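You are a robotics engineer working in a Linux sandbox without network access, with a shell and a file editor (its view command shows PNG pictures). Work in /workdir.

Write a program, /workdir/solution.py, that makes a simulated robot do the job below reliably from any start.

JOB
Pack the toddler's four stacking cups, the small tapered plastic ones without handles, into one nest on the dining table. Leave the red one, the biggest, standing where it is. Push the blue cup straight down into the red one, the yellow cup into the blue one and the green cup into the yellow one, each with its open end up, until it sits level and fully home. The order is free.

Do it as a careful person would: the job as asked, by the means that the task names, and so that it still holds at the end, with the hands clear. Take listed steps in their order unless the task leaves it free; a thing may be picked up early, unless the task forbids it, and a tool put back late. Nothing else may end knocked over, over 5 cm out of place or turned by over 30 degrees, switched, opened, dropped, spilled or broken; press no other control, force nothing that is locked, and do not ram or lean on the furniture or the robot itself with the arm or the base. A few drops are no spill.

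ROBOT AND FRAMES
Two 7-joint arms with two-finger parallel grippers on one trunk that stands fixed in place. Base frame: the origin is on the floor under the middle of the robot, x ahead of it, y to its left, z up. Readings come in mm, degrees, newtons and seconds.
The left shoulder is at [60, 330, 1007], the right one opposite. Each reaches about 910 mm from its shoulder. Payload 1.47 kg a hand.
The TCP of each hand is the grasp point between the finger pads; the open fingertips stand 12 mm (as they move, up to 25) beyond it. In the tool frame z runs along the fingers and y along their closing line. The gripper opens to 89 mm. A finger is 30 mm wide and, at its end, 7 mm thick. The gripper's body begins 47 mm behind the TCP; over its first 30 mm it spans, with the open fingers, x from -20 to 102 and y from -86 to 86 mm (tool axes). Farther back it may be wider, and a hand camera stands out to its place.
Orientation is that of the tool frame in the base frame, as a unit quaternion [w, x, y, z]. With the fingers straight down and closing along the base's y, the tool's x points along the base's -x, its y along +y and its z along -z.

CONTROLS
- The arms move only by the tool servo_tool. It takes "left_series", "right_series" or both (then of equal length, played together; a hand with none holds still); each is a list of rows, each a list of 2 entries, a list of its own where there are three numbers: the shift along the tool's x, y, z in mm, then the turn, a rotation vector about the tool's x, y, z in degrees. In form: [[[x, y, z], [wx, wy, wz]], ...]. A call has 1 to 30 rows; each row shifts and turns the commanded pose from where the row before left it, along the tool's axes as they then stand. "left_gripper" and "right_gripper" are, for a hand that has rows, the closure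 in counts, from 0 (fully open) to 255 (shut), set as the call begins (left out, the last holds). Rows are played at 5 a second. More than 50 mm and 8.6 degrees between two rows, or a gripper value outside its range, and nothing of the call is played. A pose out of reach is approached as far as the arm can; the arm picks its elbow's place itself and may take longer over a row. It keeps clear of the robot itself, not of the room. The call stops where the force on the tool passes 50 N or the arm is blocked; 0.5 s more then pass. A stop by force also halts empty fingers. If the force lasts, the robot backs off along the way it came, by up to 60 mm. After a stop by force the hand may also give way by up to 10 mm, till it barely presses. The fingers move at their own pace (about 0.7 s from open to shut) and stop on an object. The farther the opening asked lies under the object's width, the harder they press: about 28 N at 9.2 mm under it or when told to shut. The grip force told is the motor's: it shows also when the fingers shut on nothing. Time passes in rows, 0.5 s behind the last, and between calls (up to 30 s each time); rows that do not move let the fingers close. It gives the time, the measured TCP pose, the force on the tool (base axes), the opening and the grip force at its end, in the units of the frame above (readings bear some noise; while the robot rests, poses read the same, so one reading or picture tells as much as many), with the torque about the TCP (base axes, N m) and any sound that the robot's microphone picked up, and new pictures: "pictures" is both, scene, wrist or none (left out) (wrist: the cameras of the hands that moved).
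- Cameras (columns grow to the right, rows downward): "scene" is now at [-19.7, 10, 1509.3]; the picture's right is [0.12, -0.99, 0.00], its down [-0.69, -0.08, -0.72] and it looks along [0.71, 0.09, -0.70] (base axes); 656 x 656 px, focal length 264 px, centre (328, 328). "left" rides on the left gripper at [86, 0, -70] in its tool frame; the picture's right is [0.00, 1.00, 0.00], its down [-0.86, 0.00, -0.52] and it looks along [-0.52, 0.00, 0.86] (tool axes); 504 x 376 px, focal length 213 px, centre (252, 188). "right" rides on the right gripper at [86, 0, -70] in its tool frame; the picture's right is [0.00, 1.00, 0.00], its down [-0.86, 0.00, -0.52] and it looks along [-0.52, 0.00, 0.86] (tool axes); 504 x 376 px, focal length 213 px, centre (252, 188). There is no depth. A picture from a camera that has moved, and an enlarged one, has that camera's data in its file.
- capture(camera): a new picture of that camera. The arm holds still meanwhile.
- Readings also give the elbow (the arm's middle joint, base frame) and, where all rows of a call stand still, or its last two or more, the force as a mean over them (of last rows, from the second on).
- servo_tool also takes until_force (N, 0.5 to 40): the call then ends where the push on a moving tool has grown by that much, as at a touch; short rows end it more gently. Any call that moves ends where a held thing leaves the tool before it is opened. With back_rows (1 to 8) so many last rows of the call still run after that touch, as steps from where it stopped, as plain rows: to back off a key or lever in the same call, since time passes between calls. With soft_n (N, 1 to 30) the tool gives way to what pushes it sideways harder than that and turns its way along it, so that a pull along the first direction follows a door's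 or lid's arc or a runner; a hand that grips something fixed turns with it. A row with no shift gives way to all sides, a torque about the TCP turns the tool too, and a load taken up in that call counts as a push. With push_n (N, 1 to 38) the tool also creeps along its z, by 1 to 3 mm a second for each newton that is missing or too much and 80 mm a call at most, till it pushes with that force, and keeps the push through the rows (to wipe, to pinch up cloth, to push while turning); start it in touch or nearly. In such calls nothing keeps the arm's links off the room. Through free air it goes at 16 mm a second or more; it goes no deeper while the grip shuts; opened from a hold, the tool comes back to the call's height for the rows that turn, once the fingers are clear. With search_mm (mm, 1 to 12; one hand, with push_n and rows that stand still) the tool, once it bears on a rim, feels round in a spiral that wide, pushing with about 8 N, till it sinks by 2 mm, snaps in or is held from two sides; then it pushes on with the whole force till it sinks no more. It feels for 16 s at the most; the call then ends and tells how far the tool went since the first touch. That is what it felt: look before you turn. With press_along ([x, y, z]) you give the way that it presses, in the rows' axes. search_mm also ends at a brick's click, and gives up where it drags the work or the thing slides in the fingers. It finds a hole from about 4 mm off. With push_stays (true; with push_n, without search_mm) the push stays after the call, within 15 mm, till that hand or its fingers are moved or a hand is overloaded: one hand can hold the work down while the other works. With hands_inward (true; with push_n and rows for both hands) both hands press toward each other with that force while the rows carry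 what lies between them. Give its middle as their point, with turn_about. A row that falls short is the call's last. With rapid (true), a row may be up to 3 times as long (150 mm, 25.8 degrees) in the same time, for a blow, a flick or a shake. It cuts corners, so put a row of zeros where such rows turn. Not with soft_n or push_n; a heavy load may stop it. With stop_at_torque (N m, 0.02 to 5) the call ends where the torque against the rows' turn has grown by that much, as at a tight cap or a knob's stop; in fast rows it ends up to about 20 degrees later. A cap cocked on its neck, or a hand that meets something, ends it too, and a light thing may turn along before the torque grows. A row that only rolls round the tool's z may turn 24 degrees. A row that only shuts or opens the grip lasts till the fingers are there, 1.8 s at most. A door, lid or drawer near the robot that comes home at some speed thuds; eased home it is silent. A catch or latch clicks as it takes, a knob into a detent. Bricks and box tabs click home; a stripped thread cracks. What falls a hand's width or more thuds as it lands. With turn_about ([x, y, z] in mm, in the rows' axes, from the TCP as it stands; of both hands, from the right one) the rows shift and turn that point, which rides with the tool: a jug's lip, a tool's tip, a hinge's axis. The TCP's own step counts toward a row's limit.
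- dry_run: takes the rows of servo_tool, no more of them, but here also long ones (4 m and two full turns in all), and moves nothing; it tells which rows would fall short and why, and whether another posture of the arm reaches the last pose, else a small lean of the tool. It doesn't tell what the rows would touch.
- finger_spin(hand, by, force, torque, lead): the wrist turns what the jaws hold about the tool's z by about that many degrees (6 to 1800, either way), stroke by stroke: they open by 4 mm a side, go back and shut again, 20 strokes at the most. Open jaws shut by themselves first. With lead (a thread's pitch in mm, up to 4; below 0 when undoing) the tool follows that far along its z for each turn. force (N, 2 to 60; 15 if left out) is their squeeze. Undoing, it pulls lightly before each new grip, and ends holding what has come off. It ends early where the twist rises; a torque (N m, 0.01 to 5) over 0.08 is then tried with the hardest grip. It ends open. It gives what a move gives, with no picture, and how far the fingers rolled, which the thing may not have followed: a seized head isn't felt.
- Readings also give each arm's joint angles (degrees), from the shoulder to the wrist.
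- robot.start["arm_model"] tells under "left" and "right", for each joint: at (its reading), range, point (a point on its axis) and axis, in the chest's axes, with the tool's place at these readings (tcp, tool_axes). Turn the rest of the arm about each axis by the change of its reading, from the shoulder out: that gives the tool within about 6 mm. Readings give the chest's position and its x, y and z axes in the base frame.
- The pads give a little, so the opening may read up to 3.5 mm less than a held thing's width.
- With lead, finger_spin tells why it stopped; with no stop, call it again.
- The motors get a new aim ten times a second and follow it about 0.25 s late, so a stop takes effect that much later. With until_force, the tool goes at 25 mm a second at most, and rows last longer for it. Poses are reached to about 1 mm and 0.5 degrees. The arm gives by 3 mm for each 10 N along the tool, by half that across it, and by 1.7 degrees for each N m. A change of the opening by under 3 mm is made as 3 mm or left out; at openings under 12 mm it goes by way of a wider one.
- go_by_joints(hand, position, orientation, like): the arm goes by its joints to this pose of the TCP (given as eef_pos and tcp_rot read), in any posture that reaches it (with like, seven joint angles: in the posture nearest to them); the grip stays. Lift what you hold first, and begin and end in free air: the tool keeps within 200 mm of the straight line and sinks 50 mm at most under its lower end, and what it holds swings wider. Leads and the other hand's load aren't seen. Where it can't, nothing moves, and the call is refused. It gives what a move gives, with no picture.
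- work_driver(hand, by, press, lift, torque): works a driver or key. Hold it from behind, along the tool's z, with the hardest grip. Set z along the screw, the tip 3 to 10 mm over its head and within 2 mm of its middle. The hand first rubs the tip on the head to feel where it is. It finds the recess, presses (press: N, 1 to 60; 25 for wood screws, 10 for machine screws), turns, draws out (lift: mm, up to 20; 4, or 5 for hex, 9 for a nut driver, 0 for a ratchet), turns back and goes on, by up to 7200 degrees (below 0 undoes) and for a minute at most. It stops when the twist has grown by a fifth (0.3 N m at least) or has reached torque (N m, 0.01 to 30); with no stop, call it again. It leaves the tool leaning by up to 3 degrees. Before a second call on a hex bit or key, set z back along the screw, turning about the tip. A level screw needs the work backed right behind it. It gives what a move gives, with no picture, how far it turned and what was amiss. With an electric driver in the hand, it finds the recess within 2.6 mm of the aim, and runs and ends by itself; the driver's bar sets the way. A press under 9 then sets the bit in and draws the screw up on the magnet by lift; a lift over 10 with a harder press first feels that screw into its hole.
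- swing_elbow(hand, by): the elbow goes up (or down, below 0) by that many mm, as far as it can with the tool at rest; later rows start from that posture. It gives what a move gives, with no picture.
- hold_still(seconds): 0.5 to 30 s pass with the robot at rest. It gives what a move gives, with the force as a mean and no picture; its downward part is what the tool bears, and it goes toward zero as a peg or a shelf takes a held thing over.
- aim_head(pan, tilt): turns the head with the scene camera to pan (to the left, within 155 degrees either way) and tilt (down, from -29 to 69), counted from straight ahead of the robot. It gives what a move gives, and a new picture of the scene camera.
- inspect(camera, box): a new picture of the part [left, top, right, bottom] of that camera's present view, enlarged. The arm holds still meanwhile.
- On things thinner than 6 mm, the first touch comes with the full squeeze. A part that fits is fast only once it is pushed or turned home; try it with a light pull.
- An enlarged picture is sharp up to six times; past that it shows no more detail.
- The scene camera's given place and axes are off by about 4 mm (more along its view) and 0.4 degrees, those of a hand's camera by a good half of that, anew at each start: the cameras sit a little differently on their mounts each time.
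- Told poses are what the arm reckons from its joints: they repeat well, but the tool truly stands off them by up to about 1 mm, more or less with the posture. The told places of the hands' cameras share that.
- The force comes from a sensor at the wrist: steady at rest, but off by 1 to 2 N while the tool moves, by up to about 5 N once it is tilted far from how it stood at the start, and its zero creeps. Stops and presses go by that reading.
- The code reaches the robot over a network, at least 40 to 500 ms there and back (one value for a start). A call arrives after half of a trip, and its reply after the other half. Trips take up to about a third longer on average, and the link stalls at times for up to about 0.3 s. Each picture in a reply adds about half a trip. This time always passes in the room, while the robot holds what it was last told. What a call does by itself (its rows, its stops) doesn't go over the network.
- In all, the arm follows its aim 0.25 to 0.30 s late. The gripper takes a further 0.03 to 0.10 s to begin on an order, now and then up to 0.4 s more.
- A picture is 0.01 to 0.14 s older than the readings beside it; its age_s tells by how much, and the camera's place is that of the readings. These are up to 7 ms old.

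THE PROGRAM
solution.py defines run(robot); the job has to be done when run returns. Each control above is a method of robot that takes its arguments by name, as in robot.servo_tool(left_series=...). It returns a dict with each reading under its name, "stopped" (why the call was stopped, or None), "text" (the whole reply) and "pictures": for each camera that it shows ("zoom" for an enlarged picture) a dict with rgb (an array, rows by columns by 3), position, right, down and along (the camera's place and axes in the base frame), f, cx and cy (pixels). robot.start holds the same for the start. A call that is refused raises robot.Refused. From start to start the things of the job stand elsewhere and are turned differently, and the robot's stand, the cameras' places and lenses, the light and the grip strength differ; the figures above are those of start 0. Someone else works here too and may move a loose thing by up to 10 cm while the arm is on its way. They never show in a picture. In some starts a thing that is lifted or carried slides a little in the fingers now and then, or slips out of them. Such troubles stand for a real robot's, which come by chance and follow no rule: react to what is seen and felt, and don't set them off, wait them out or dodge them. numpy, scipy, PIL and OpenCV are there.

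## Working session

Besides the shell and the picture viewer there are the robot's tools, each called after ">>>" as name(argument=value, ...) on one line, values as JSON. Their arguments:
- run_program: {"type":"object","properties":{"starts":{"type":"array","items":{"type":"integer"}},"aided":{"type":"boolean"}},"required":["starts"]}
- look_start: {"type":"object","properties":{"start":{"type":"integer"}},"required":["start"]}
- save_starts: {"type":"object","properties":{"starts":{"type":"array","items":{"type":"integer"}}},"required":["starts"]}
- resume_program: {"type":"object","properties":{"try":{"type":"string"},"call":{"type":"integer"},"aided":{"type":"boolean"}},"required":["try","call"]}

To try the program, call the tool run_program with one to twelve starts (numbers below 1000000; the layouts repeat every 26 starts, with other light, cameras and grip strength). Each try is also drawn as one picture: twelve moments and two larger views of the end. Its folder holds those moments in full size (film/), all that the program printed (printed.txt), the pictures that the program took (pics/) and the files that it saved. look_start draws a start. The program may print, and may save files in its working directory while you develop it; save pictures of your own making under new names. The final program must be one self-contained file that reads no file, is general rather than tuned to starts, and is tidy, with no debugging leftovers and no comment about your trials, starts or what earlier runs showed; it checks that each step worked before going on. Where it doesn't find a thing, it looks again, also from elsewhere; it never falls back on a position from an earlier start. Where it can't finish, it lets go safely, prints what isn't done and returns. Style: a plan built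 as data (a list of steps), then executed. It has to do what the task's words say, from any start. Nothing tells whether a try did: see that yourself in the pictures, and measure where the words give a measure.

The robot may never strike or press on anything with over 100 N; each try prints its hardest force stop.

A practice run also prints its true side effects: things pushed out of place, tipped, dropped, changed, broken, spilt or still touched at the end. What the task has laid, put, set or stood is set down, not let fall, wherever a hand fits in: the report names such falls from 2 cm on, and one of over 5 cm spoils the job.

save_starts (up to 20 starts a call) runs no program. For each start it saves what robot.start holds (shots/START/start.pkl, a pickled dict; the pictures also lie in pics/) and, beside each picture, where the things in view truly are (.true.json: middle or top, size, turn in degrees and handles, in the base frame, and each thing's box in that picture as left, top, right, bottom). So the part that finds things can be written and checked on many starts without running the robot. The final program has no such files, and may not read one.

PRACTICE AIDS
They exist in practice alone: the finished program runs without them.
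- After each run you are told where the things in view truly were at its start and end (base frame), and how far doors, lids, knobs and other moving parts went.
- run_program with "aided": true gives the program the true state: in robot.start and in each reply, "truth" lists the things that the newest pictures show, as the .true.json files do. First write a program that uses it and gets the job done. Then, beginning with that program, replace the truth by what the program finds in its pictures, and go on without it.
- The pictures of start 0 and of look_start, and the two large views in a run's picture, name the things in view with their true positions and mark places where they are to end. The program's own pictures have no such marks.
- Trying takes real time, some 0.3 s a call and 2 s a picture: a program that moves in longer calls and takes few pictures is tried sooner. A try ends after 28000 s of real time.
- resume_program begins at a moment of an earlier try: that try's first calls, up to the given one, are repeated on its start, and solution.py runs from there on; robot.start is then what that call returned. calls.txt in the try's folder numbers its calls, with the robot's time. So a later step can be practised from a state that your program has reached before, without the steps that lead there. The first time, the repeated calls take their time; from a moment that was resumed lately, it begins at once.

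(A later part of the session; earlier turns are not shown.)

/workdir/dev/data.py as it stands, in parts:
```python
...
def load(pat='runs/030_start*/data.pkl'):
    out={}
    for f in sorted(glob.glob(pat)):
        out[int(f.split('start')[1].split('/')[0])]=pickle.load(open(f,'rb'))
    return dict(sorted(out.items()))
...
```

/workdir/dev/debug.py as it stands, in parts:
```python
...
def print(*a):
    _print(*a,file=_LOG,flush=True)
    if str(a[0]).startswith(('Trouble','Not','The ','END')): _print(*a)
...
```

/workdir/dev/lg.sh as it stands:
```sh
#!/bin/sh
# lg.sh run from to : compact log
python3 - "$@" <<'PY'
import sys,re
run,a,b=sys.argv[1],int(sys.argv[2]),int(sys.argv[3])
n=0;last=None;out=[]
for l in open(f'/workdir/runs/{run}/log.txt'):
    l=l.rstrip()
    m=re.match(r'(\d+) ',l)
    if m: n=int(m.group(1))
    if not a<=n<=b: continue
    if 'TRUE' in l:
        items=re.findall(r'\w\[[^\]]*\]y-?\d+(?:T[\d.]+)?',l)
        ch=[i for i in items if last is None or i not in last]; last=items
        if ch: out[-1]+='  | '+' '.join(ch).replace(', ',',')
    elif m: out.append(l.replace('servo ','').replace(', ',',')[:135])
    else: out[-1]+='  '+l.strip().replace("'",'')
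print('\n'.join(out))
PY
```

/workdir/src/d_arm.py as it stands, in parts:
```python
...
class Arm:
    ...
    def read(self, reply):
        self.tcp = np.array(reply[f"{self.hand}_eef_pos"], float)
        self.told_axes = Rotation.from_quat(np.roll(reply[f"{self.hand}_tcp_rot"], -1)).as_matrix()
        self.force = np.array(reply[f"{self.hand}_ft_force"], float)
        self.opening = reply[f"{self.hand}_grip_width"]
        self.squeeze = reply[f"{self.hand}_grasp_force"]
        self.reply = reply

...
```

```bash
cd /workdir && sh dev/lg.sh 059_start60 46 114 | grep -v "push_points\|press_down.feel r\|rise" | cut -c1-260
```

```text
46 put_into.lower r t97.9 [757.6,-90.5,827.5] F[0.1,-0.4,-0.1] w60.7 g28.4  | b[756,-91,775]y-28 r[738,174,778]y164 y[756,-91,778]y-153 g[755,-91,799]y-81
47 put_into.lower r t99.7 [757.8,-90.3,823.2] F[0.5,0.0,0.7] w60.7 g27.7 TOUCH  | g[755,-91,795]y-81
48 put_into.let_go r t101.5 [757.8,-90.2,823.2] F[0.3,-0.2,0.0] w69.7 g0.0  | g[756,-91,785]y-82
52 push_home.press_down.feel.lower r t110.9 [755.4,-92.2,801.8] F[-0.1,0.2,0.2] w0.0 g20.8
53 push_home.press_down.feel.lower r t112.9 [755.5,-92.3,796.0] F[-0.2,-0.2,0.4] w0.0 g20.5 TOUCH  | g[756,-92,784]y-82T1  seat green 5.1
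55 push_home.twist.approach r t115.9 [754.9,-91.8,855.2] F[0.0,-0.4,0.3] w88.8 g0.1  see [blue, yellow, green] [755.8 -91.7] 1.0
56 push_home.twist r t117.6 [762.0,-88.9,845.5] F[-0.1,-0.3,0.1] w78.9 g0.0
57 push_home.twist.lower r t120.4 [761.7,-89.7,825.5] F[0.2,0.0,0.4] w78.9 g0.1
58 push_home.twist.set_fingers r t122.5 [762.4,-89.9,828.4] F[0.1,-0.2,1.2] w54.5 g0.6 STOP stopped in row 3 (right hand): the held thi  | b[755,-86,775]y-28 y[755,-86,778]y-153 g[755,-86,784]y-81T1
59 push_home.twist.set_fingers r t124.1 [762.6,-89.0,827.8] F[-0.5,-0.8,3.5] w54.5 g0.5  | y[755,-86,778]y-154 g[756,-86,784]y-82T1
60 push_home.twist.set_fingers r t126.2 [762.1,-89.7,825.5] F[-0.1,-0.3,0.3] w78.4 g0.1  | b[753,-80,775]y-28 y[753,-80,778]y-153 g[753,-81,784]y-81T1
65 push_home.press_down.feel.lower r t136.9 [751.6,-81.8,801.9] F[0.0,0.0,0.1] w0.0 g22.7
66 push_home.press_down.feel.lower r t138.8 [752.1,-81.3,796.0] F[-0.1,-0.3,0.6] w0.0 g22.3 TOUCH  seat green 5.1
68 push_home.twist.approach r t141.8 [752.9,-80.4,854.7] F[0.0,0.0,0.5] w88.8 g0.0  see [blue, yellow, green] [752.6 -80.9] 1.0
69 push_home.twist r t143.5 [758.6,-78.4,846.1] F[-0.4,-0.2,0.2] w78.9 g0.0
70 push_home.twist.lower r t146.3 [758.9,-78.5,824.8] F[-0.3,-0.4,0.2] w78.9 g0.0
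71 push_home.twist.set_fingers r t148.3 [759.0,-78.5,826.1] F[-0.5,-0.5,2.4] w58.4 g16.4  | g[754,-80,784]y-81T1
72 push_home.twist r t149.4 [758.8,-78.5,828.2] F[-0.3,-0.1,0.4] w51.3 g0.1 STOP stopped in row 1 (right hand): the held thing left the  | b[751,-74,775]y-29 y[751,-74,778]y-154 g[751,-74,784]y-81
73 push_home.twist r t150.5 [758.3,-78.6,829.1] F[-0.2,0.2,0.5] w54.5 g0.1  | b[751,-73,775]y-29 y[751,-73,778]y-154 g[751,-74,784]y-81T1
74 hold_ push_home.twist
75 push_home.twist r t167.3 [759.6,-78.2,834.0] F[0.0,0.1,-0.2] w54.5 g0.0
76 push_home.twist r t168.3 [758.6,-79.8,833.9] F[0.0,-0.1,0.1] w54.5 g0.1
77 push_home.twist.set_fingers r t170.4 [758.6,-79.7,833.9] F[0.0,-0.1,0.2] w78.4 g0.2
82 push_home.press_down.feel.lower r t179.6 [748.6,-74.3,801.9] F[-0.1,-0.1,0.3] w0.0 g19.2
83 push_home.press_down.feel.lower r t181.4 [748.6,-74.1,795.8] F[-0.3,-0.3,0.3] w0.0 g18.6 TOUCH  | g[751,-74,784]y-81  seat green 4.9
85 push_home.twist.approach r t184.6 [750.8,-73.9,854.8] F[0.0,-0.4,0.0] w88.8 g0.0  see [blue, yellow, green] [750.4 -73.9] 1.0
86 push_home.twist r t186.4 [756.2,-70.3,845.2] F[0.1,-0.1,0.1] w78.9 g0.0
87 push_home.twist.lower r t189.2 [756.3,-70.3,825.4] F[0.1,-0.2,0.1] w78.9 g0.1
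88 push_home.twist.set_fingers r t191.3 [756.4,-70.4,825.6] F[0.4,-0.3,0.3] w57.5 g18.3  | b[751,-74,775]y-29 y[751,-74,778]y-154 g[751,-74,784]y-81T1
89 push_home.twist r t192.3 [756.2,-70.4,828.8] F[-0.1,0.0,-0.1] w57.5 g18.3  | g[751,-74,787]y-81T1
90 hold_ push_home.twist
91 push_home.twist r t209.2 [756.1,-70.2,833.2] F[0.1,-0.1,-0.1] w57.5 g18.1  | g[751,-74,792]y-81T1
92 push_home.twist r t210.6 [757.0,-71.4,833.4] F[-0.2,-0.4,0.0] w57.5 g18.0  | g[751,-74,792]y-92T1
93 push_home.twist.set_fingers r t212.4 [757.1,-71.4,833.2] F[-0.1,-0.2,0.1] w79.1 g0.0  | g[751,-74,784]y-92
97 push_home.press_down.feel.lower r t220.0 [749.8,-75.0,801.8] F[0.0,-0.1,0.4] w0.0 g23.0
98 push_home.press_down.feel.lower r t222.0 [750.0,-74.9,795.5] F[0.1,0.0,0.7] w0.0 g22.8 TOUCH  seat green 4.6
100 push_home.twist.approach r t224.9 [750.2,-74.5,855.0] F[0.0,0.0,0.4] w88.8 g0.0  see [blue, yellow, green] [750.5 -74.4] 1.0
101 push_home.twist r t226.6 [756.9,-71.9,845.7] F[0.3,-0.2,0.3] w78.9 g0.0
102 push_home.twist.lower r t229.4 [756.9,-71.7,825.4] F[0.3,0.2,0.7] w78.9 g0.1
103 push_home.twist.set_fingers r t231.5 [756.9,-71.7,825.4] F[0.4,0.0,0.9] w57.5 g17.4
104 push_home.twist r t232.5 [756.7,-71.7,829.7] F[0.4,-0.1,0.3] w57.5 g17.5  | g[751,-74,788]y-92
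105 hold_ push_home.twist
106 push_home.twist r t249.3 [756.8,-71.9,833.8] F[0.3,0.1,-0.2] w57.3 g17.7  | g[751,-74,792]y-92
107 push_home.twist r t250.3 [756.5,-70.4,833.6] F[0.2,-0.1,0.2] w57.3 g17.9  | g[751,-73,792]y-87
108 push_home.twist.set_fingers r t252.3 [756.8,-70.5,833.8] F[0.4,-0.1,0.2] w79.1 g0.0  | g[751,-74,785]y-86
112 push_home.press_down.feel.lower r t260.0 [749.5,-74.3,802.2] F[0.0,0.0,0.4] w0.0 g22.9
113 push_home.press_down.feel.lower r t261.8 [749.2,-74.6,796.8] F[0.5,0.1,0.9] w0.0 g23.0 TOUCH  seat green 5.9
```

```bash
cd /workdir && sh dev/lg.sh 059_start60 170 184 | cut -c1-260; echo; sh dev/lg.sh 059_start64 4 18 | cut -c1-260; echo; sh dev/lg.sh 059_start63 72 79 | cut -c1-260
```

```text
170 push_home.press_down.feel.lower r t398.4 [750.5,-70.1,790.5] F[0.3,0.0,0.7] w0.0 g22.3 TOUCH  | b[751,-69,775]y-30 r[738,174,778]y164 y[751,-69,777]y-155 g[751,-69,779]y-99  pressed green -0.4
171 push_home.press_down.rise r t399.6 [749.6,-69.7,854.2] F[0.6,0.1,0.1] w0.0 g23.4
172 put_into.pick.approach r t401.6 [750.8,-69.0,855.1] F[0.3,0.1,0.3] w88.8 g0.1  see [blue, yellow, green] [750.9 -69.2] 1.0
173 put_into.pick.close_on r t403.1 [752.4,-68.1,843.7] F[0.0,0.1,0.3] w88.8 g0.2
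174 put_into.pick.close_on.lower r t405.1 [752.7,-68.1,814.0] F[0.1,0.2,0.2] w88.8 g0.0
175 put_into.pick.close_on.set_fingers r t406.9 [752.4,-68.0,814.2] F[-0.1,0.3,0.6] w81.7 g27.8  | b[751,-68,775]y-29 y[751,-68,778]y-154 g[751,-68,779]y-99
176 put_into.pick.carry r t408.1 [752.8,-68.4,829.9] F[0.3,0.1,-0.5] w81.7 g27.8  | b[752,-69,791]y-29 y[752,-69,793]y-155 g[752,-69,795]y-99  route [750.8730374  -69.17998681] [716.  59.] True
177 put_into.convey.carry r t410.7 [717.0,60.1,830.7] F[0.4,0.1,-0.7] w81.7 g28.0  | b[716,60,791]y-13 y[716,60,794]y-138 g[716,60,795]y-83  held blue 34 [0.3 0.2] 0.94  see [red] [737.1 172.7] 1.0
178 put_into r t412.6 [717.1,59.9,830.8] F[0.3,0.0,-0.7] w81.7 g27.7  | g[716,60,796]y-83  see [red] [737.  172.6] 1.0
179 put_into.carry r t414.3 [716.5,60.2,889.7] F[0.6,0.0,-0.6] w81.7 g28.2  | b[716,60,850]y-13 y[716,60,853]y-138 g[716,60,855]y-83
180 put_into.carry r t416.4 [737.0,171.7,890.0] F[0.7,-0.1,-0.5] w81.7 g28.0  | b[736,171,850]y-13 y[736,171,854]y-138 g[736,171,855]y-83  Trouble: the red cup is out of reach.
181 recover.set_down r t418.5 [716.9,60.6,880.3] F[-0.2,0.2,-0.7] w81.7 g28.2  | b[716,60,841]y-13 y[716,60,844]y-138 g[716,60,845]y-83
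182 recover.set_down.lower r t421.7 [717.0,60.5,821.7] F[0.1,0.1,-0.2] w81.7 g27.4  | b[716,60,782]y-13 y[716,60,785]y-138 g[716,60,787]y-83
183 recover.set_down.lower r t423.9 [717.2,61.0,814.3] F[0.3,-0.2,0.6] w81.2 g27.2 TOUCH  | b[716,61,775]y-13 y[716,61,778]y-138 g[716,61,779]y-83
184 recover.set_down.let_go r t425.7 [717.2,61.1,814.3] F[0.2,-0.4,0.4] w88.8 g0.1

4 inspe survey.views  | b[723,-49,775]y-90 r[837,60,778]y-106 y[660,254,772]y140 g[805,264,769]y-21  see [red] [839.   55.5] 1.0  see [blue] [724.9 -54.1] 1.0  see [yellow] [660.9 249.6] 1.0  see [green] [806.5 259.8] 1.0
5 put_into.pick.approach l t12.7 [660.6,249.2,879.3] F[0.2,0.9,-0.2] w88.8 g0.1  see [green] [801.7 263. ] 0.67  see [yellow] [658.4 253.8] 1.0
6 put_into.pick.approach l t14.2 [658.0,253.5,849.0] F[0.0,0.3,0.0] w88.8 g0.1  see [green] [801.6 262.5] 0.44  see [yellow] [658.6 253.7] 1.0
7 put_into.pick.close_on l t15.6 [660.6,253.5,832.0] F[0.2,0.6,-0.2] w86.0 g0.0  | y[707,289,772]y141
8 put_into.pick.close_on.lower l t17.5 [661.2,252.5,803.6] F[0.2,0.5,2.3] w86.4 g0.8  | y[708,288,772]y141T1
9 put_into.pick.close_on.set_fingers l t19.4 [660.3,253.2,801.9] F[0.0,0.0,-0.3] w57.3 g0.1  | y[715,273,786]y141T38  Trouble: the yellow cup isnt in the fingers.
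10 recover.let_go l t21.4 [660.6,253.3,802.9] F[0.4,0.4,-0.2] w79.2 g0.1  | y[724,271,772]y143
11 recover.rise l t22.5 [660.3,253.6,880.1] F[0.0,0.9,-0.5] w79.2 g0.1
12 survey.park l t24.4 [495.2,351.8,979.9] F[0.1,0.7,0.1] w79.2 g0.0
13 go_by survey.park l t26.1 [330.1,449.8,1079.9] F[0.3,0.5,-0.4] w79.2 g0.0 J[-30.1,-51.9,-1.0,144.8,10.0,69.9,-32.8]
14 aim_h survey.views
15 inspe survey.views  see [red] [839.   55.5] 1.0  see [blue] [724.9 -54.1] 1.0  see [yellow] [725.2 266.6] 1.0  see [green] [806.4 259.8] 0.75
16 put_into.pick.approach l t31.5 [724.6,266.3,879.5] F[0.0,0.3,-0.3] w88.8 g0.1  see [green] [803.  263.4] 1.0  see [yellow] [722.5 270.6] 1.0
17 put_into.pick.approach l t33.2 [722.5,270.1,849.3] F[0.3,0.5,-0.5] w88.8 g0.1  see [green] [803.1 263.6] 1.0  see [yellow] [722.5 270.8] 1.0
18 put_into.pick.close_on l t34.5 [724.8,270.8,832.5] F[0.3,0.4,-0.3] w86.0 g0.0

72 push_home.press_down.rise l t153.0 [599.5,137.5,854.6] F[-0.2,-0.3,0.1] w0.0 g18.2  | b[600,137,775]y9 r[855,6,778]y135 y[600,137,778]y-46 g[600,137,780]y79
73 put_into.pick.approach l t155.7 [599.5,136.8,854.9] F[0.1,-0.8,0.9] w88.5 g0.1  see [blue, yellow, green] [599.2 137.4] 1.0
74 put_into.pick.close_on l t157.1 [600.0,137.0,844.2] F[-0.2,-0.8,1.0] w88.5 g0.0
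75 put_into.pick.close_on.lower l t159.1 [599.7,137.0,814.2] F[0.0,-0.6,0.8] w88.5 g0.1
76 put_into.pick.close_on.set_fingers l t161.2 [599.8,137.1,813.7] F[-0.2,-0.9,1.3] w77.7 g20.0  | b[601,137,775]y9 y[601,137,778]y-46 g[601,137,780]y79
77 put_into.pick.carry l t162.2 [599.5,137.4,830.9] F[-0.2,-0.8,0.9] w72.8 g2.7  | b[600,137,775]y8 y[600,137,778]y-47 g[600,137,780]y78  Trouble: the blue cup isnt in the fingers.
78 recover.let_go l t164.0 [599.8,137.4,831.1] F[-0.2,-0.8,0.9] w88.5 g0.0
79 recover.rise l t165.2 [599.3,137.2,879.2] F[-0.1,-0.8,1.2] w88.5 g0.0
```

View /workdir/runs/059_start62/film.png

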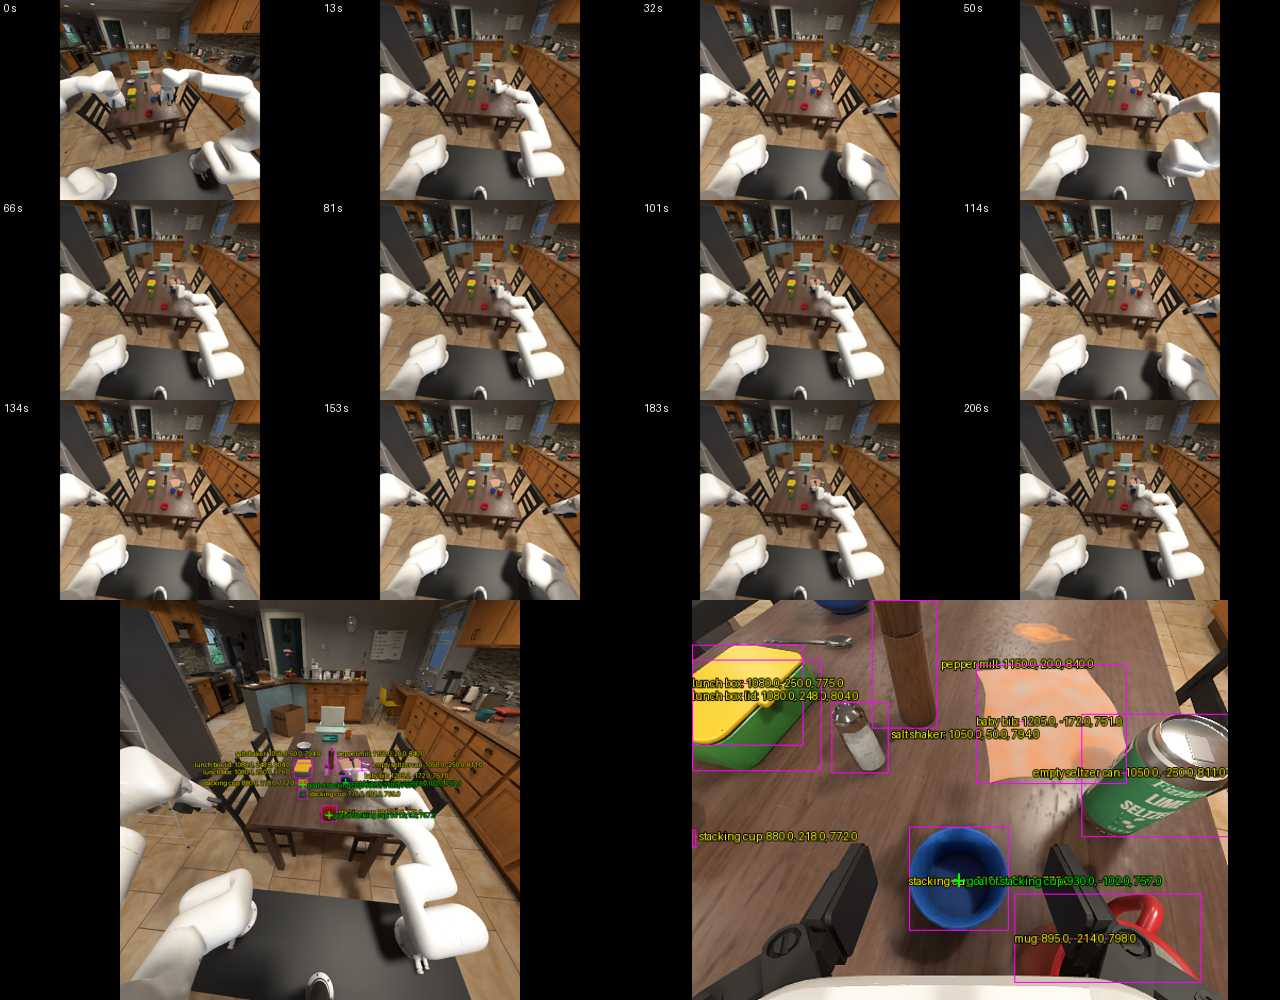

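```bash
cd /workdir && cat > dev/mover.py <<'EOF'
import re,glob,numpy as np
seen=set()
for d in sorted(glob.glob('/workdir/runs/*_start*')):
    try: L=open(d+'/log.txt').read().split('\n')
    except: continue
    P={};last='';tcp=None;prevtcp=None;touched=set()
    for l in L:
        m=re.match(r'(\d+) \S+ (\S*)',l)
        if m:
            last=l; mm=re.search(r'\[([-\d.]+), ([-\d.]+), ([-\d.]+)\]',l)
            if mm: prevtcp=tcp; tcp=np.array([float(x) for x in mm.groups()])
        if 'TRUE' in l:
            for c,xyz in re.findall(r'(\w)\[([^\]]*)\]y',l):
                p=np.array([float(v) for v in xyz.split(',')])
                if c in P and np.linalg.norm(p-P[c])>20 and abs(p[2]-P[c][2])<2 and ('approach' in last or 'close_on l' in last or 'close_on r' in last) and np.linalg.norm(p-P[c])<105 and c not in touched:
                    ds=lambda q:round(min(np.hypot(q[0]-60,q[1]-s) for s in(330,-330)))
                    print(d.split('/')[-1],last.split()[0],c,P[c],p,'moved',round(np.linalg.norm(p-P[c])),'reach',ds(P[c]),ds(p),'tcpdist',None if prevtcp is None else round(np.linalg.norm(prevtcp-P[c])),round(np.linalg.norm(tcp-P[c])))
                if c in P and p[2]-P[c][2]>3: touched.add(c)
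                P[c]=p
EOF
python3 dev/mover.py; python3 - <<'EOF'
import glob,json
for d in sorted(glob.glob('/workdir/shots/*'),key=lambda x:int(x.split('/')[-1]))[:40]:
    n=int(d.split('/')[-1])
    if n%26>12: continue
    f=glob.glob(d+'/pics/*scene*.true.json')
    if not f: continue
    T=json.load(open(f[0]))
    T=T if isinstance(T,list) else T.get('things',T)
    print(n,[(t['name'][:6],[round(v) for v in t['centre']],[round(v) for v in t['size']]) for t in T if t['name']!='stacking cup' and 'centre' in t and t['centre'][0]<1100])
EOF
```

```text
034_start0 6 b [603. -15. 775.] [638. -89. 775.] moved 82 reach 628 626 tcpdist 104 79
034_start1 6 b [703. -46. 775.] [ 746. -134.  775.] moved 98 reach 703 713 tcpdist 105 80
043_start30 13 y [648. 195. 772.] [721. 238. 772.] moved 85 reach 603 667 tcpdist 108 77
043_start32 13 y [730. 144. 772.] [807. 159. 772.] moved 78 reach 695 766 tcpdist 108 77
043_start32 14 y [807. 159. 772.] [829. 164. 772.] moved 23 reach 766 787 tcpdist 110 134
043_start36 26 y [880. 218. 772.] [906. 276. 772.] moved 64 reach 828 848 tcpdist 110 79
048_start33 6 b [829.  70. 775.] [892.  65. 775.] moved 63 reach 812 873 tcpdist 106 81
048_start33 7 b [892.  65. 775.] [922.  63. 775.] moved 30 reach 873 902 tcpdist 103 122
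049_start33 6 b [829.  70. 775.] [909.  64. 775.] moved 80 reach 812 890 tcpdist 107 80
058_start32 6 y [730. 144. 772.] [674. 123. 772.] moved 60 reach 695 648 tcpdist 108 77
058_start33 18 y [665. 114. 772.] [735.  47. 772.] moved 97 reach 642 732 tcpdist 109 77
058_start52 6 y [886. 173. 772.] [944. 199. 772.] moved 64 reach 841 894 tcpdist 108 77
059_start56 6 y [648. 195. 772.] [711. 208. 772.] moved 64 reach 603 662 tcpdist 107 77
059_start59 5 b [829.  70. 775.] [818. 133. 775.] moved 64 reach 812 783 tcpdist 783 105
059_start59 6 b [818. 133. 775.] [813. 161. 775.] moved 28 reach 783 772 tcpdist 125 105
059_start62 6 b [859. -69. 775.] [ 930. -102.  775.] moved 78 reach 841 899 tcpdist 106 80
059_start63 34 g [829. 150. 769.] [778. 119. 769.] moved 60 reach 790 748 tcpdist 111 75
059_start64 7 y [660. 254. 772.] [707. 289. 772.] moved 59 reach 605 648 tcpdist 77 60
0 []
1 []
2 []
3 []
4 []
5 []
6 []
7 []
8 []
9 []
10 []
11 []
12 []
```

```bash
cd /workdir && ls shots | head -50 | tr '\n' ' '; ls shots/0 shots/0/pics; python3 -c "
import json,glob
for f in glob.glob('shots/0/pics/*.true.json')[:3]: print(f, open(f).read()[:700])"; cat dev/data.py | head -40; grep -h "mug" runs/*/printed.txt | head -3
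```

```text
0 1 10 11 12 2 3 4 5 6 7 8 9 shots/0:
pics
start.pkl

shots/0/pics:
000_left.json
000_left.png
000_left.true.json
000_right.json
000_right.png
000_right.true.json
000_scene.json
000_scene.png
000_scene.true.json
shots/0/pics/000_scene.true.json {"time_s": 0.0, "things": [{"name": "stacking cup", "centre": [603.0, -15.0, 775.0], "size": [82.0, 82.0, 50.0], "yaw": -28.0, "tilt": 0, "foot_top_z": [750.0, 800.0], "box": [344, 341, 368, 366]}, {"name": "stacking cup", "centre": [784.0, -85.0, 778.0], "size": [92.0, 92.0, 56.0], "yaw": -2.0, "tilt": 0, "foot_top_z": [750.0, 806.0], "box": [364, 309, 387, 333]}, {"name": "stacking cup", "centre": [886.0, 173.0, 772.0], "size": [72.0, 72.0, 44.0], "yaw": 150.0, "tilt": 0, "foot_top_z": [750.0, 794.0], "box": [308, 293, 324, 310]}, {"name": "stacking cup", "centre": [734.0, 30.0, 769.0], "size": [62.0, 62.0, 38.0], "yaw": -2.0, "tilt": 0, "foot_top_z": [750.0, 788.0], "box": [338, 320, 354,
shots/0/pics/000_right.true.json {"time_s": 0.0, "things": [{"name": "stacking cup", "centre": [603.0, -15.0, 775.0], "size": [82.0, 82.0, 50.0], "yaw": -28.0, "tilt": 0, "foot_top_z": [750.0, 800.0], "box": [321, 193, 368, 238]}, {"name": "stacking cup", "centre": [784.0, -85.0, 778.0], "size": [92.0, 92.0, 56.0], "yaw": -2.0, "tilt": 0, "foot_top_z": [750.0, 806.0], "box": [281, 253, 320, 295]}, {"name": "stacking cup", "centre": [886.0, 173.0, 772.0], "size": [72.0, 72.0, 44.0], "yaw": 150.0, "tilt": 0, "foot_top_z": [750.0, 794.0]}, {"name": "stacking cup", "centre": [734.0, 30.0, 769.0], "size": [62.0, 62.0, 38.0], "yaw": -2.0, "tilt": 0, "foot_top_z": [750.0, 788.0], "box": [334, 243, 344, 266]}]}
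shots/0/pics/000_left.true.json {"time_s": 0.0, "things": [{"name": "stacking cup", "centre": [603.0, -15.0, 775.0], "size": [82.0, 82.0, 50.0], "yaw": -28.0, "tilt": 0, "foot_top_z": [750.0, 800.0], "box": [163, 204, 201, 242]}, {"name": "stacking cup", "centre": [784.0, -85.0, 778.0], "size": [92.0, 92.0, 56.0], "yaw": -2.0, "tilt": 0, "foot_top_z": [750.0, 806.0], "box": [170, 257, 186, 293]}, {"name": "stacking cup", "centre": [886.0, 173.0, 772.0], "size": [72.0, 72.0, 44.0], "yaw": 150.0, "tilt": 0, "foot_top_z": [750.0, 794.0], "box": [250, 281, 274, 307]}, {"name": "stacking cup", "centre": [734.0, 30.0, 769.0], "size": [62.0, 62.0, 38.0], "yaw": -2.0, "tilt": 0, "foot_top_z": [750.0, 788.0], "box": [197, 246, 221,
import pickle,glob,numpy as np,cv2
def load(pat='runs/030_start*/data.pkl'):
    out={}
    for f in sorted(glob.glob(pat)):
        out[int(f.split('start')[1].split('/')[0])]=pickle.load(open(f,'rb'))
    return dict(sorted(out.items()))
def grid(tiles,n,path):
    h=max(t.shape[0] for t in tiles); w=max(t.shape[1] for t in tiles)
    tiles=[np.pad(t,((0,h-t.shape[0]),(0,w-t.shape[1]),(0,0))) for t in tiles]
    while len(tiles)%n: tiles.append(tiles[0]*0)
    cv2.imwrite(path,np.vstack([np.hstack(tiles[k:k+n]) for k in range(0,len(tiles),n)])[...,::-1])
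def cups(tr):
    return {{92:'red',82:'blue',72:'yellow',62:'green'}.get(int(round(max(t['size'])))):t for t in tr if t['name']=='stacking cup'}

import json
def loadpic(path):
    j=json.load(open(path.replace('.png','.json')))
    p={k:(np.array(v,float) if isinstance(v,list) else v) for k,v in j.items()}
    p['rgb']=cv2.imread(path)[...,::-1].copy(); return p
```

```bash
cd /workdir && python3 - <<'EOF'
import pickle,glob,sys
sys.path.insert(0,'dev')
from data import *
D=load()
for s,d in D.items():
    items=d if isinstance(d,list) else list(d.values())
    T={}
    def walk(o):
        if isinstance(o,dict):
            if 'name' in o and 'centre' in o: T[(o['name'],round(max(o.get('size',[0]))))]=o
            else:
                for v in o.values(): walk(v)
        elif isinstance(o,(list,tuple)):
            for v in o: walk(v)
    walk(d)
    print(s,[(k[0][:5],[round(v) for v in t['centre'][:2]]) for k,t in T.items() if t['centre'][0]<1100])
EOF
ls runs/059_start62/pics | head -30
```

```text
0 [('stack', [603, -15]), ('stack', [784, -85]), ('stack', [886, 173]), ('stack', [734, 30]), ('mug', [962, -204])]
1 [('stack', [667, -114]), ('stack', [783, 71]), ('stack', [635, 255]), ('stack', [601, -36]), ('mug', [912, -154]), ('salt ', [1050, 100]), ('lunch', [1080, 298]), ('empty', [1050, -200]), ('lunch', [1080, 300])]
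2 [('stack', [652, -200]), ('stack', [820, -30]), ('stack', [874, 214]), ('stack', [620, 100]), ('mug', [962, -204])]
3 [('stack', [894, 67]), ('stack', [613, 217]), ('stack', [924, 193]), ('stack', [755, 167]), ('salt ', [1050, 100]), ('mug', [912, -154]), ('lunch', [1080, 298]), ('lunch', [1080, 300]), ('empty', [1050, -200])]
4 [('stack', [597, 41]), ('stack', [841, -2]), ('stack', [648, 195]), ('stack', [543, 187]), ('mug', [912, -154]), ('salt ', [1050, 100]), ('empty', [1050, -200]), ('lunch', [1080, 298]), ('lunch', [1080, 300])]
5 [('stack', [603, 28]), ('stack', [805, 95]), ('stack', [590, 356]), ('stack', [652, 202]), ('salt ', [1050, 50]), ('mug', [912, -204]), ('lunch', [1080, 248]), ('lunch', [1080, 250]), ('empty', [1050, -250])]
6 [('stack', [586, -60]), ('stack', [812, 10]), ('stack', [730, 144]), ('stack', [744, -121]), ('mug', [912, -204]), ('salt ', [1050, 50]), ('empty', [1050, -250]), ('lunch', [1080, 248]), ('lunch', [1080, 250])]
7 [('stack', [775, 92]), ('stack', [839, -54]), ('stack', [665, 114]), ('stack', [530, 46]), ('mug', [912, -204]), ('salt ', [1050, 50]), ('empty', [1050, -250]), ('lunch', [1080, 248]), ('lunch', [1080, 250])]
8 [('stack', [756, -91]), ('stack', [738, 174]), ('stack', [883, 225]), ('stack', [584, -131]), ('salt ', [1050, 50]), ('lunch', [1080, 248]), ('lunch', [1080, 250]), ('mug', [912, -204]), ('empty', [1050, -250])]
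10 [('stack', [859, -69]), ('stack', [601, 9]), ('stack', [880, 218]), ('stack', [770, 201]), ('mug', [912, -204]), ('lunch', [1080, 248]), ('lunch', [1080, 250]), ('salt ', [1050, 50]), ('empty', [1050, -250])]
11 [('stack', [598, 137]), ('stack', [855, 6]), ('stack', [725, 132]), ('stack', [829, 150]), ('mug', [912, -154]), ('salt ', [1050, 100]), ('empty', [1050, -200]), ('lunch', [1080, 298]), ('lunch', [1080, 300])]
12 [('stack', [723, -49]), ('stack', [837, 60]), ('stack', [660, 254]), ('stack', [805, 264]), ('mug', [962, -154])]
000_left.json
000_left.png
000_right.json
000_right.png
000_scene.json
000_scene.png
004_scene.json
004_scene.png
005_zoom.json
005_zoom.png
006_right.json
006_right.png
007_right.json
007_right.png
010_right.json
010_right.png
011_right.json
011_right.png
023_scene.json
023_scene.png
024_zoom.json
024_zoom.png
025_right.json
025_right.png
027_right.json
027_right.png
038_scene.json
038_scene.png
039_zoom.json
039_zoom.png
```

```bash
cd /workdir && sh dev/lg.sh 059_start59 80 132 | cut -c1-250
```

```text
80 put_into.convey.carry r t145.2 [730.0,-41.6,831.9] F[-0.2,0.7,-1.5] w76.9 g17.7  | b[730,-43,792]y-143 r[839,-54,778]y-93 y[730,-43,795]y-43 g[730,-43,796]y-78  held blue 32 [0.  1.6] 0.83  see [red] [837.2 -53. ] 0.94
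81 put_into.carry r t146.6 [729.4,-42.2,890.3] F[0.0,0.6,-1.5] w76.9 g17.8  | b[729,-44,850]y-143 y[729,-44,853]y-43 g[729,-44,855]y-78
82 put_into.carry r t148.6 [837.9,-51.0,889.3] F[-0.1,0.6,-1.7] w76.9 g17.7  | b[837,-53,849]y-143 y[837,-53,852]y-43 g[837,-53,854]y-77
83 put_into.match_facets.lower r t151.3 [838.6,-51.0,838.5] F[-0.4,0.6,-1.1] w76.9 g17.9  | b[838,-53,798]y-143 y[838,-53,802]y-43 g[838,-53,803]y-77
84 put_into.match_facets.carry r t152.4 [838.6,-50.9,835.2] F[-0.6,0.4,-1.0] w76.9 g17.6  | b[838,-53,795]y-152 r[839,-53,778]y-93 y[838,-53,798]y-52 g[838,-53,800]y-87
85 put_into.match_facets r t155.3 [838.9,-51.5,828.0] F[-0.2,0.6,0.1] w76.9 g17.9 TOUCH  | b[839,-53,788]y-152 y[839,-53,791]y-52 g[839,-53,793]y-87
86 put_into.match_facets r t156.2 [838.7,-52.5,834.0] F[-0.5,0.8,-1.7] w76.9 g17.7  | b[839,-54,794]y-152 r[838,-53,778]y-94 y[839,-54,797]y-52 g[839,-54,798]y-87
87 put_into.match_facets.carry r t157.0 [838.7,-52.3,834.3] F[-0.7,0.5,-1.1] w76.9 g17.6  | b[839,-54,794]y-148 y[839,-54,797]y-48 g[839,-54,799]y-83
88 put_into.match_facets r t159.7 [838.9,-52.2,828.2] F[0.0,1.1,-0.4] w76.9 g17.8 TOUCH  | b[839,-54,788]y-148 r[839,-54,778]y-93 y[839,-54,791]y-48 g[839,-54,793]y-83
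89 put_into.match_facets r t160.9 [839.0,-52.9,834.0] F[-0.3,0.9,-1.8] w76.9 g17.6  | b[839,-55,794]y-148 y[839,-55,797]y-48 g[839,-55,799]y-83
90 put_into.match_facets.carry r t161.7 [838.8,-51.6,834.0] F[-0.4,0.9,-1.2] w76.9 g18.2  | b[839,-54,794]y-144 y[839,-54,797]y-44 g[839,-54,799]y-79
91 put_into.match_facets r t164.3 [839.1,-51.9,828.2] F[-0.4,1.1,-0.6] w76.9 g17.8 TOUCH  | b[839,-54,788]y-144 y[839,-54,791]y-44 g[839,-54,793]y-79
92 put_into.match_facets r t165.3 [839.1,-53.0,833.4] F[-0.4,0.9,-1.7] w76.9 g17.0  | b[839,-55,793]y-144 r[839,-55,783]y-93 y[839,-55,797]y-44 g[839,-55,798]y-79
93 put_into.match_facets.carry r t166.1 [839.0,-52.2,834.1] F[-0.5,0.6,-2.1] w76.9 g17.5  | b[839,-54,794]y-141 r[839,-54,784]y-90 y[839,-54,797]y-41 g[839,-54,799]y-76
94 put_into.match_facets r t168.5 [839.5,-52.5,827.9] F[-0.3,0.8,-0.7] w76.9 g17.4 TOUCH  | b[839,-54,788]y-141 r[839,-54,778]y-90 y[839,-54,791]y-41 g[839,-54,792]y-76
95 put_into.match_facets r t169.6 [838.4,-52.5,834.7] F[-0.1,0.4,-1.7] w76.9 g17.8  | b[838,-54,795]y-141 r[838,-54,785]y-90 y[838,-54,798]y-41 g[838,-54,799]y-76
96 put_into.match_facets.carry r t170.5 [838.6,-52.6,834.1] F[-0.2,1.0,-2.0] w76.9 g17.3  | b[838,-54,794]y-137 r[838,-54,784]y-86 y[838,-55,797]y-37 g[838,-55,798]y-72
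97 put_into.match_facets r t172.8 [839.1,-53.1,828.2] F[-0.1,1.1,-0.8] w76.9 g17.6 TOUCH  | b[839,-55,788]y-137 r[839,-55,778]y-86 y[839,-55,791]y-37 g[839,-55,793]y-72
98 put_into.match_facets r t173.6 [838.8,-51.7,833.4] F[-0.3,1.2,-1.8] w76.9 g17.5  | b[839,-53,793]y-137 r[839,-53,783]y-86 y[839,-53,797]y-37 g[839,-53,798]y-72T1
99 put_into.match_facets.carry r t174.5 [839.5,-52.1,834.2] F[-0.2,1.2,-1.8] w76.9 g17.4  | b[839,-54,794]y-133 r[839,-54,784]y-82 y[839,-54,797]y-33 g[839,-54,799]y-68
100 put_into.match_facets r t176.9 [839.4,-51.4,828.0] F[-0.3,0.9,-0.8] w76.9 g18.0 TOUCH  | b[839,-53,788]y-133 r[839,-53,778]y-82 y[839,-53,791]y-33 g[839,-53,792]y-68
101 put_into.match_facets r t177.8 [839.1,-52.7,833.8] F[-0.4,1.2,-1.7] w76.9 g17.5  | b[839,-54,793]y-133 r[839,-55,784]y-82 y[839,-55,797]y-33 g[839,-55,798]y-68  match [5.7, 5.9, 5.9, 5.6, 5.9, 5.7] 7.5
102 put_into.match_facets.carry r t178.6 [838.9,-52.5,833.9] F[-0.4,1.0,-1.9] w76.9 g17.1  | b[838,-54,793]y-135 r[838,-54,784]y-84 y[838,-54,797]y-35 g[838,-54,798]y-70
103 put_into.lower r t179.5 [838.6,-51.9,832.9] F[-0.4,1.0,-1.6] w76.9 g17.4  | r[838,-54,783]y-84 y[838,-54,796]y-35 g[838,-54,797]y-70
104 put_into.lower r t181.2 [839.0,-52.1,827.8] F[-0.6,0.8,-0.8] w76.9 g17.5 TOUCH  | b[839,-54,787]y-135 r[839,-54,778]y-84 y[839,-54,791]y-35 g[839,-54,792]y-70
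105 put_into.let_go r t182.9 [838.7,-52.1,828.7] F[-0.2,0.8,-0.8] w88.8 g0.0  | b[839,-54,787]y-135T1 y[839,-54,790]y-35T1 g[839,-54,791]y-70T1
106 put_into.rise r t184.6 [838.5,-51.9,859.4] F[-0.5,0.8,-0.9] w88.8 g0.1
107 push_home.press_down.push_points.approach r t186.6 [836.0,-52.5,860.6] F[-0.3,1.1,-0.9] w88.8 g0.0  see [red, blue, yellow, green] [837.6 -52.6] 0.65
108 push_home.press_down.gauge.feel r t188.6 [764.1,-17.1,861.1] F[0.0,1.0,-0.8] w0.0 g12.1
109 press_down.gauge.feel.lower r t192.3 [764.5,-16.7,783.5] F[-0.5,1.0,-0.7] w0.0 g11.3
110 press_down.gauge.feel.lower r t193.9 [764.3,-17.1,778.8] F[-0.2,1.2,-0.4] w0.0 g12.3 TOUCH  gauge right [770. -15.] 0.3
111 push_home.press_down.gauge.rise r t195.1 [764.8,-16.9,861.6] F[-0.2,0.6,-0.8] w0.0 g11.3
112 push_home.press_down.feel r t197.0 [845.0,-88.7,860.5] F[-0.4,1.0,-0.8] w0.0 g11.9
113 push_home.press_down.feel.lower r t198.2 [845.4,-88.1,847.0] F[-0.5,1.3,-0.8] w0.0 g12.0
114 push_home.press_down.feel.lower r t200.3 [845.6,-88.2,838.9] F[-0.7,1.1,-0.1] w0.0 g11.9 TOUCH  | b[839,-54,786]y-135T1 y[839,-54,789]y-35T1 g[839,-54,790]y-70T1  seat blue 2.6
115 push_home.press_down.press r t201.5 [845.5,-88.5,840.7] F[-0.5,1.0,-0.8] w0.0 g12.1  | g[839,-55,790]y-70T1
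116 push_home.press_down.press r t205.0 [844.5,-89.4,838.4] F[-0.2,0.1,0.0] w0.0 g11.7 TOUCH  | b[839,-55,786]y-136T1 r[839,-55,778]y-84 y[839,-55,789]y-36T1 g[839,-55,790]y-71T1
117 push_home.press_down.press r t206.7 [845.6,-88.1,842.7] F[-0.5,0.8,-1.0] w0.0 g11.7  | r[839,-54,778]y-84
118 push_home.press_down.feel.lower r t208.4 [846.5,-87.9,838.3] F[-0.2,0.6,-0.4] w0.0 g11.3 TOUCH  | r[839,-55,778]y-84  pressed blue 2.0
119 push_home.press_down.press r t209.7 [846.5,-87.7,840.4] F[-0.6,0.8,-0.7] w0.0 g11.7
120 push_home.press_down.press r t213.1 [845.5,-89.8,837.8] F[-0.3,0.6,0.4] w0.0 g12.1 TOUCH  | b[839,-56,785]y-136T1 r[839,-56,778]y-84 y[839,-56,789]y-36T1 g[839,-56,790]y-71T1
121 push_home.press_down.press r t214.1 [846.6,-86.0,841.0] F[-0.6,0.9,-0.9] w0.0 g11.5  | r[839,-55,778]y-84
122 push_home.press_down.feel.lower r t215.7 [846.8,-85.9,838.1] F[-0.3,1.1,-0.1] w0.0 g12.0 TOUCH  | y[839,-56,788]y-36T1  pressed blue 1.8
123 push_home.press_down.rise r t216.7 [846.3,-86.0,860.5] F[-0.6,1.4,-0.3] w0.0 g12.7
124 push_home.press_down.feel r t218.4 [819.8,-20.2,860.7] F[-0.2,1.3,-0.8] w0.0 g11.8
125 push_home.press_down.feel.lower r t219.6 [819.6,-20.4,847.3] F[-0.3,1.2,-0.8] w0.0 g11.6
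126 push_home.press_down.feel.lower r t221.7 [819.8,-19.9,837.5] F[-0.4,1.3,0.3] w0.0 g12.2 TOUCH  | b[839,-55,785]y-137T1 y[839,-55,788]y-37T1 g[839,-55,790]y-72T1  seat blue 1.2
127 push_home.press_down.press r t223.8 [820.0,-19.8,839.6] F[-0.4,1.0,-0.6] w0.0 g11.3
128 push_home.press_down.press r t227.4 [819.0,-20.4,837.1] F[-1.0,0.6,1.2] w0.0 g11.2 TOUCH  | g[839,-55,789]y-72T1
129 push_home.press_down.press r t228.4 [819.9,-19.2,841.0] F[-0.3,0.9,-0.2] w0.0 g12.0
130 push_home.press_down.feel.lower r t230.0 [820.1,-19.7,837.3] F[-0.1,1.1,0.0] w0.0 g12.9 TOUCH  pressed blue 1.0
131 push_home.press_down.rise r t231.2 [820.1,-18.9,861.9] F[-0.2,1.1,0.0] w0.0 g12.1
132 survey.park.rise r t232.2 [820.2,-19.9,880.7] F[-0.1,0.8,-0.5] w0.0 g12.3
```

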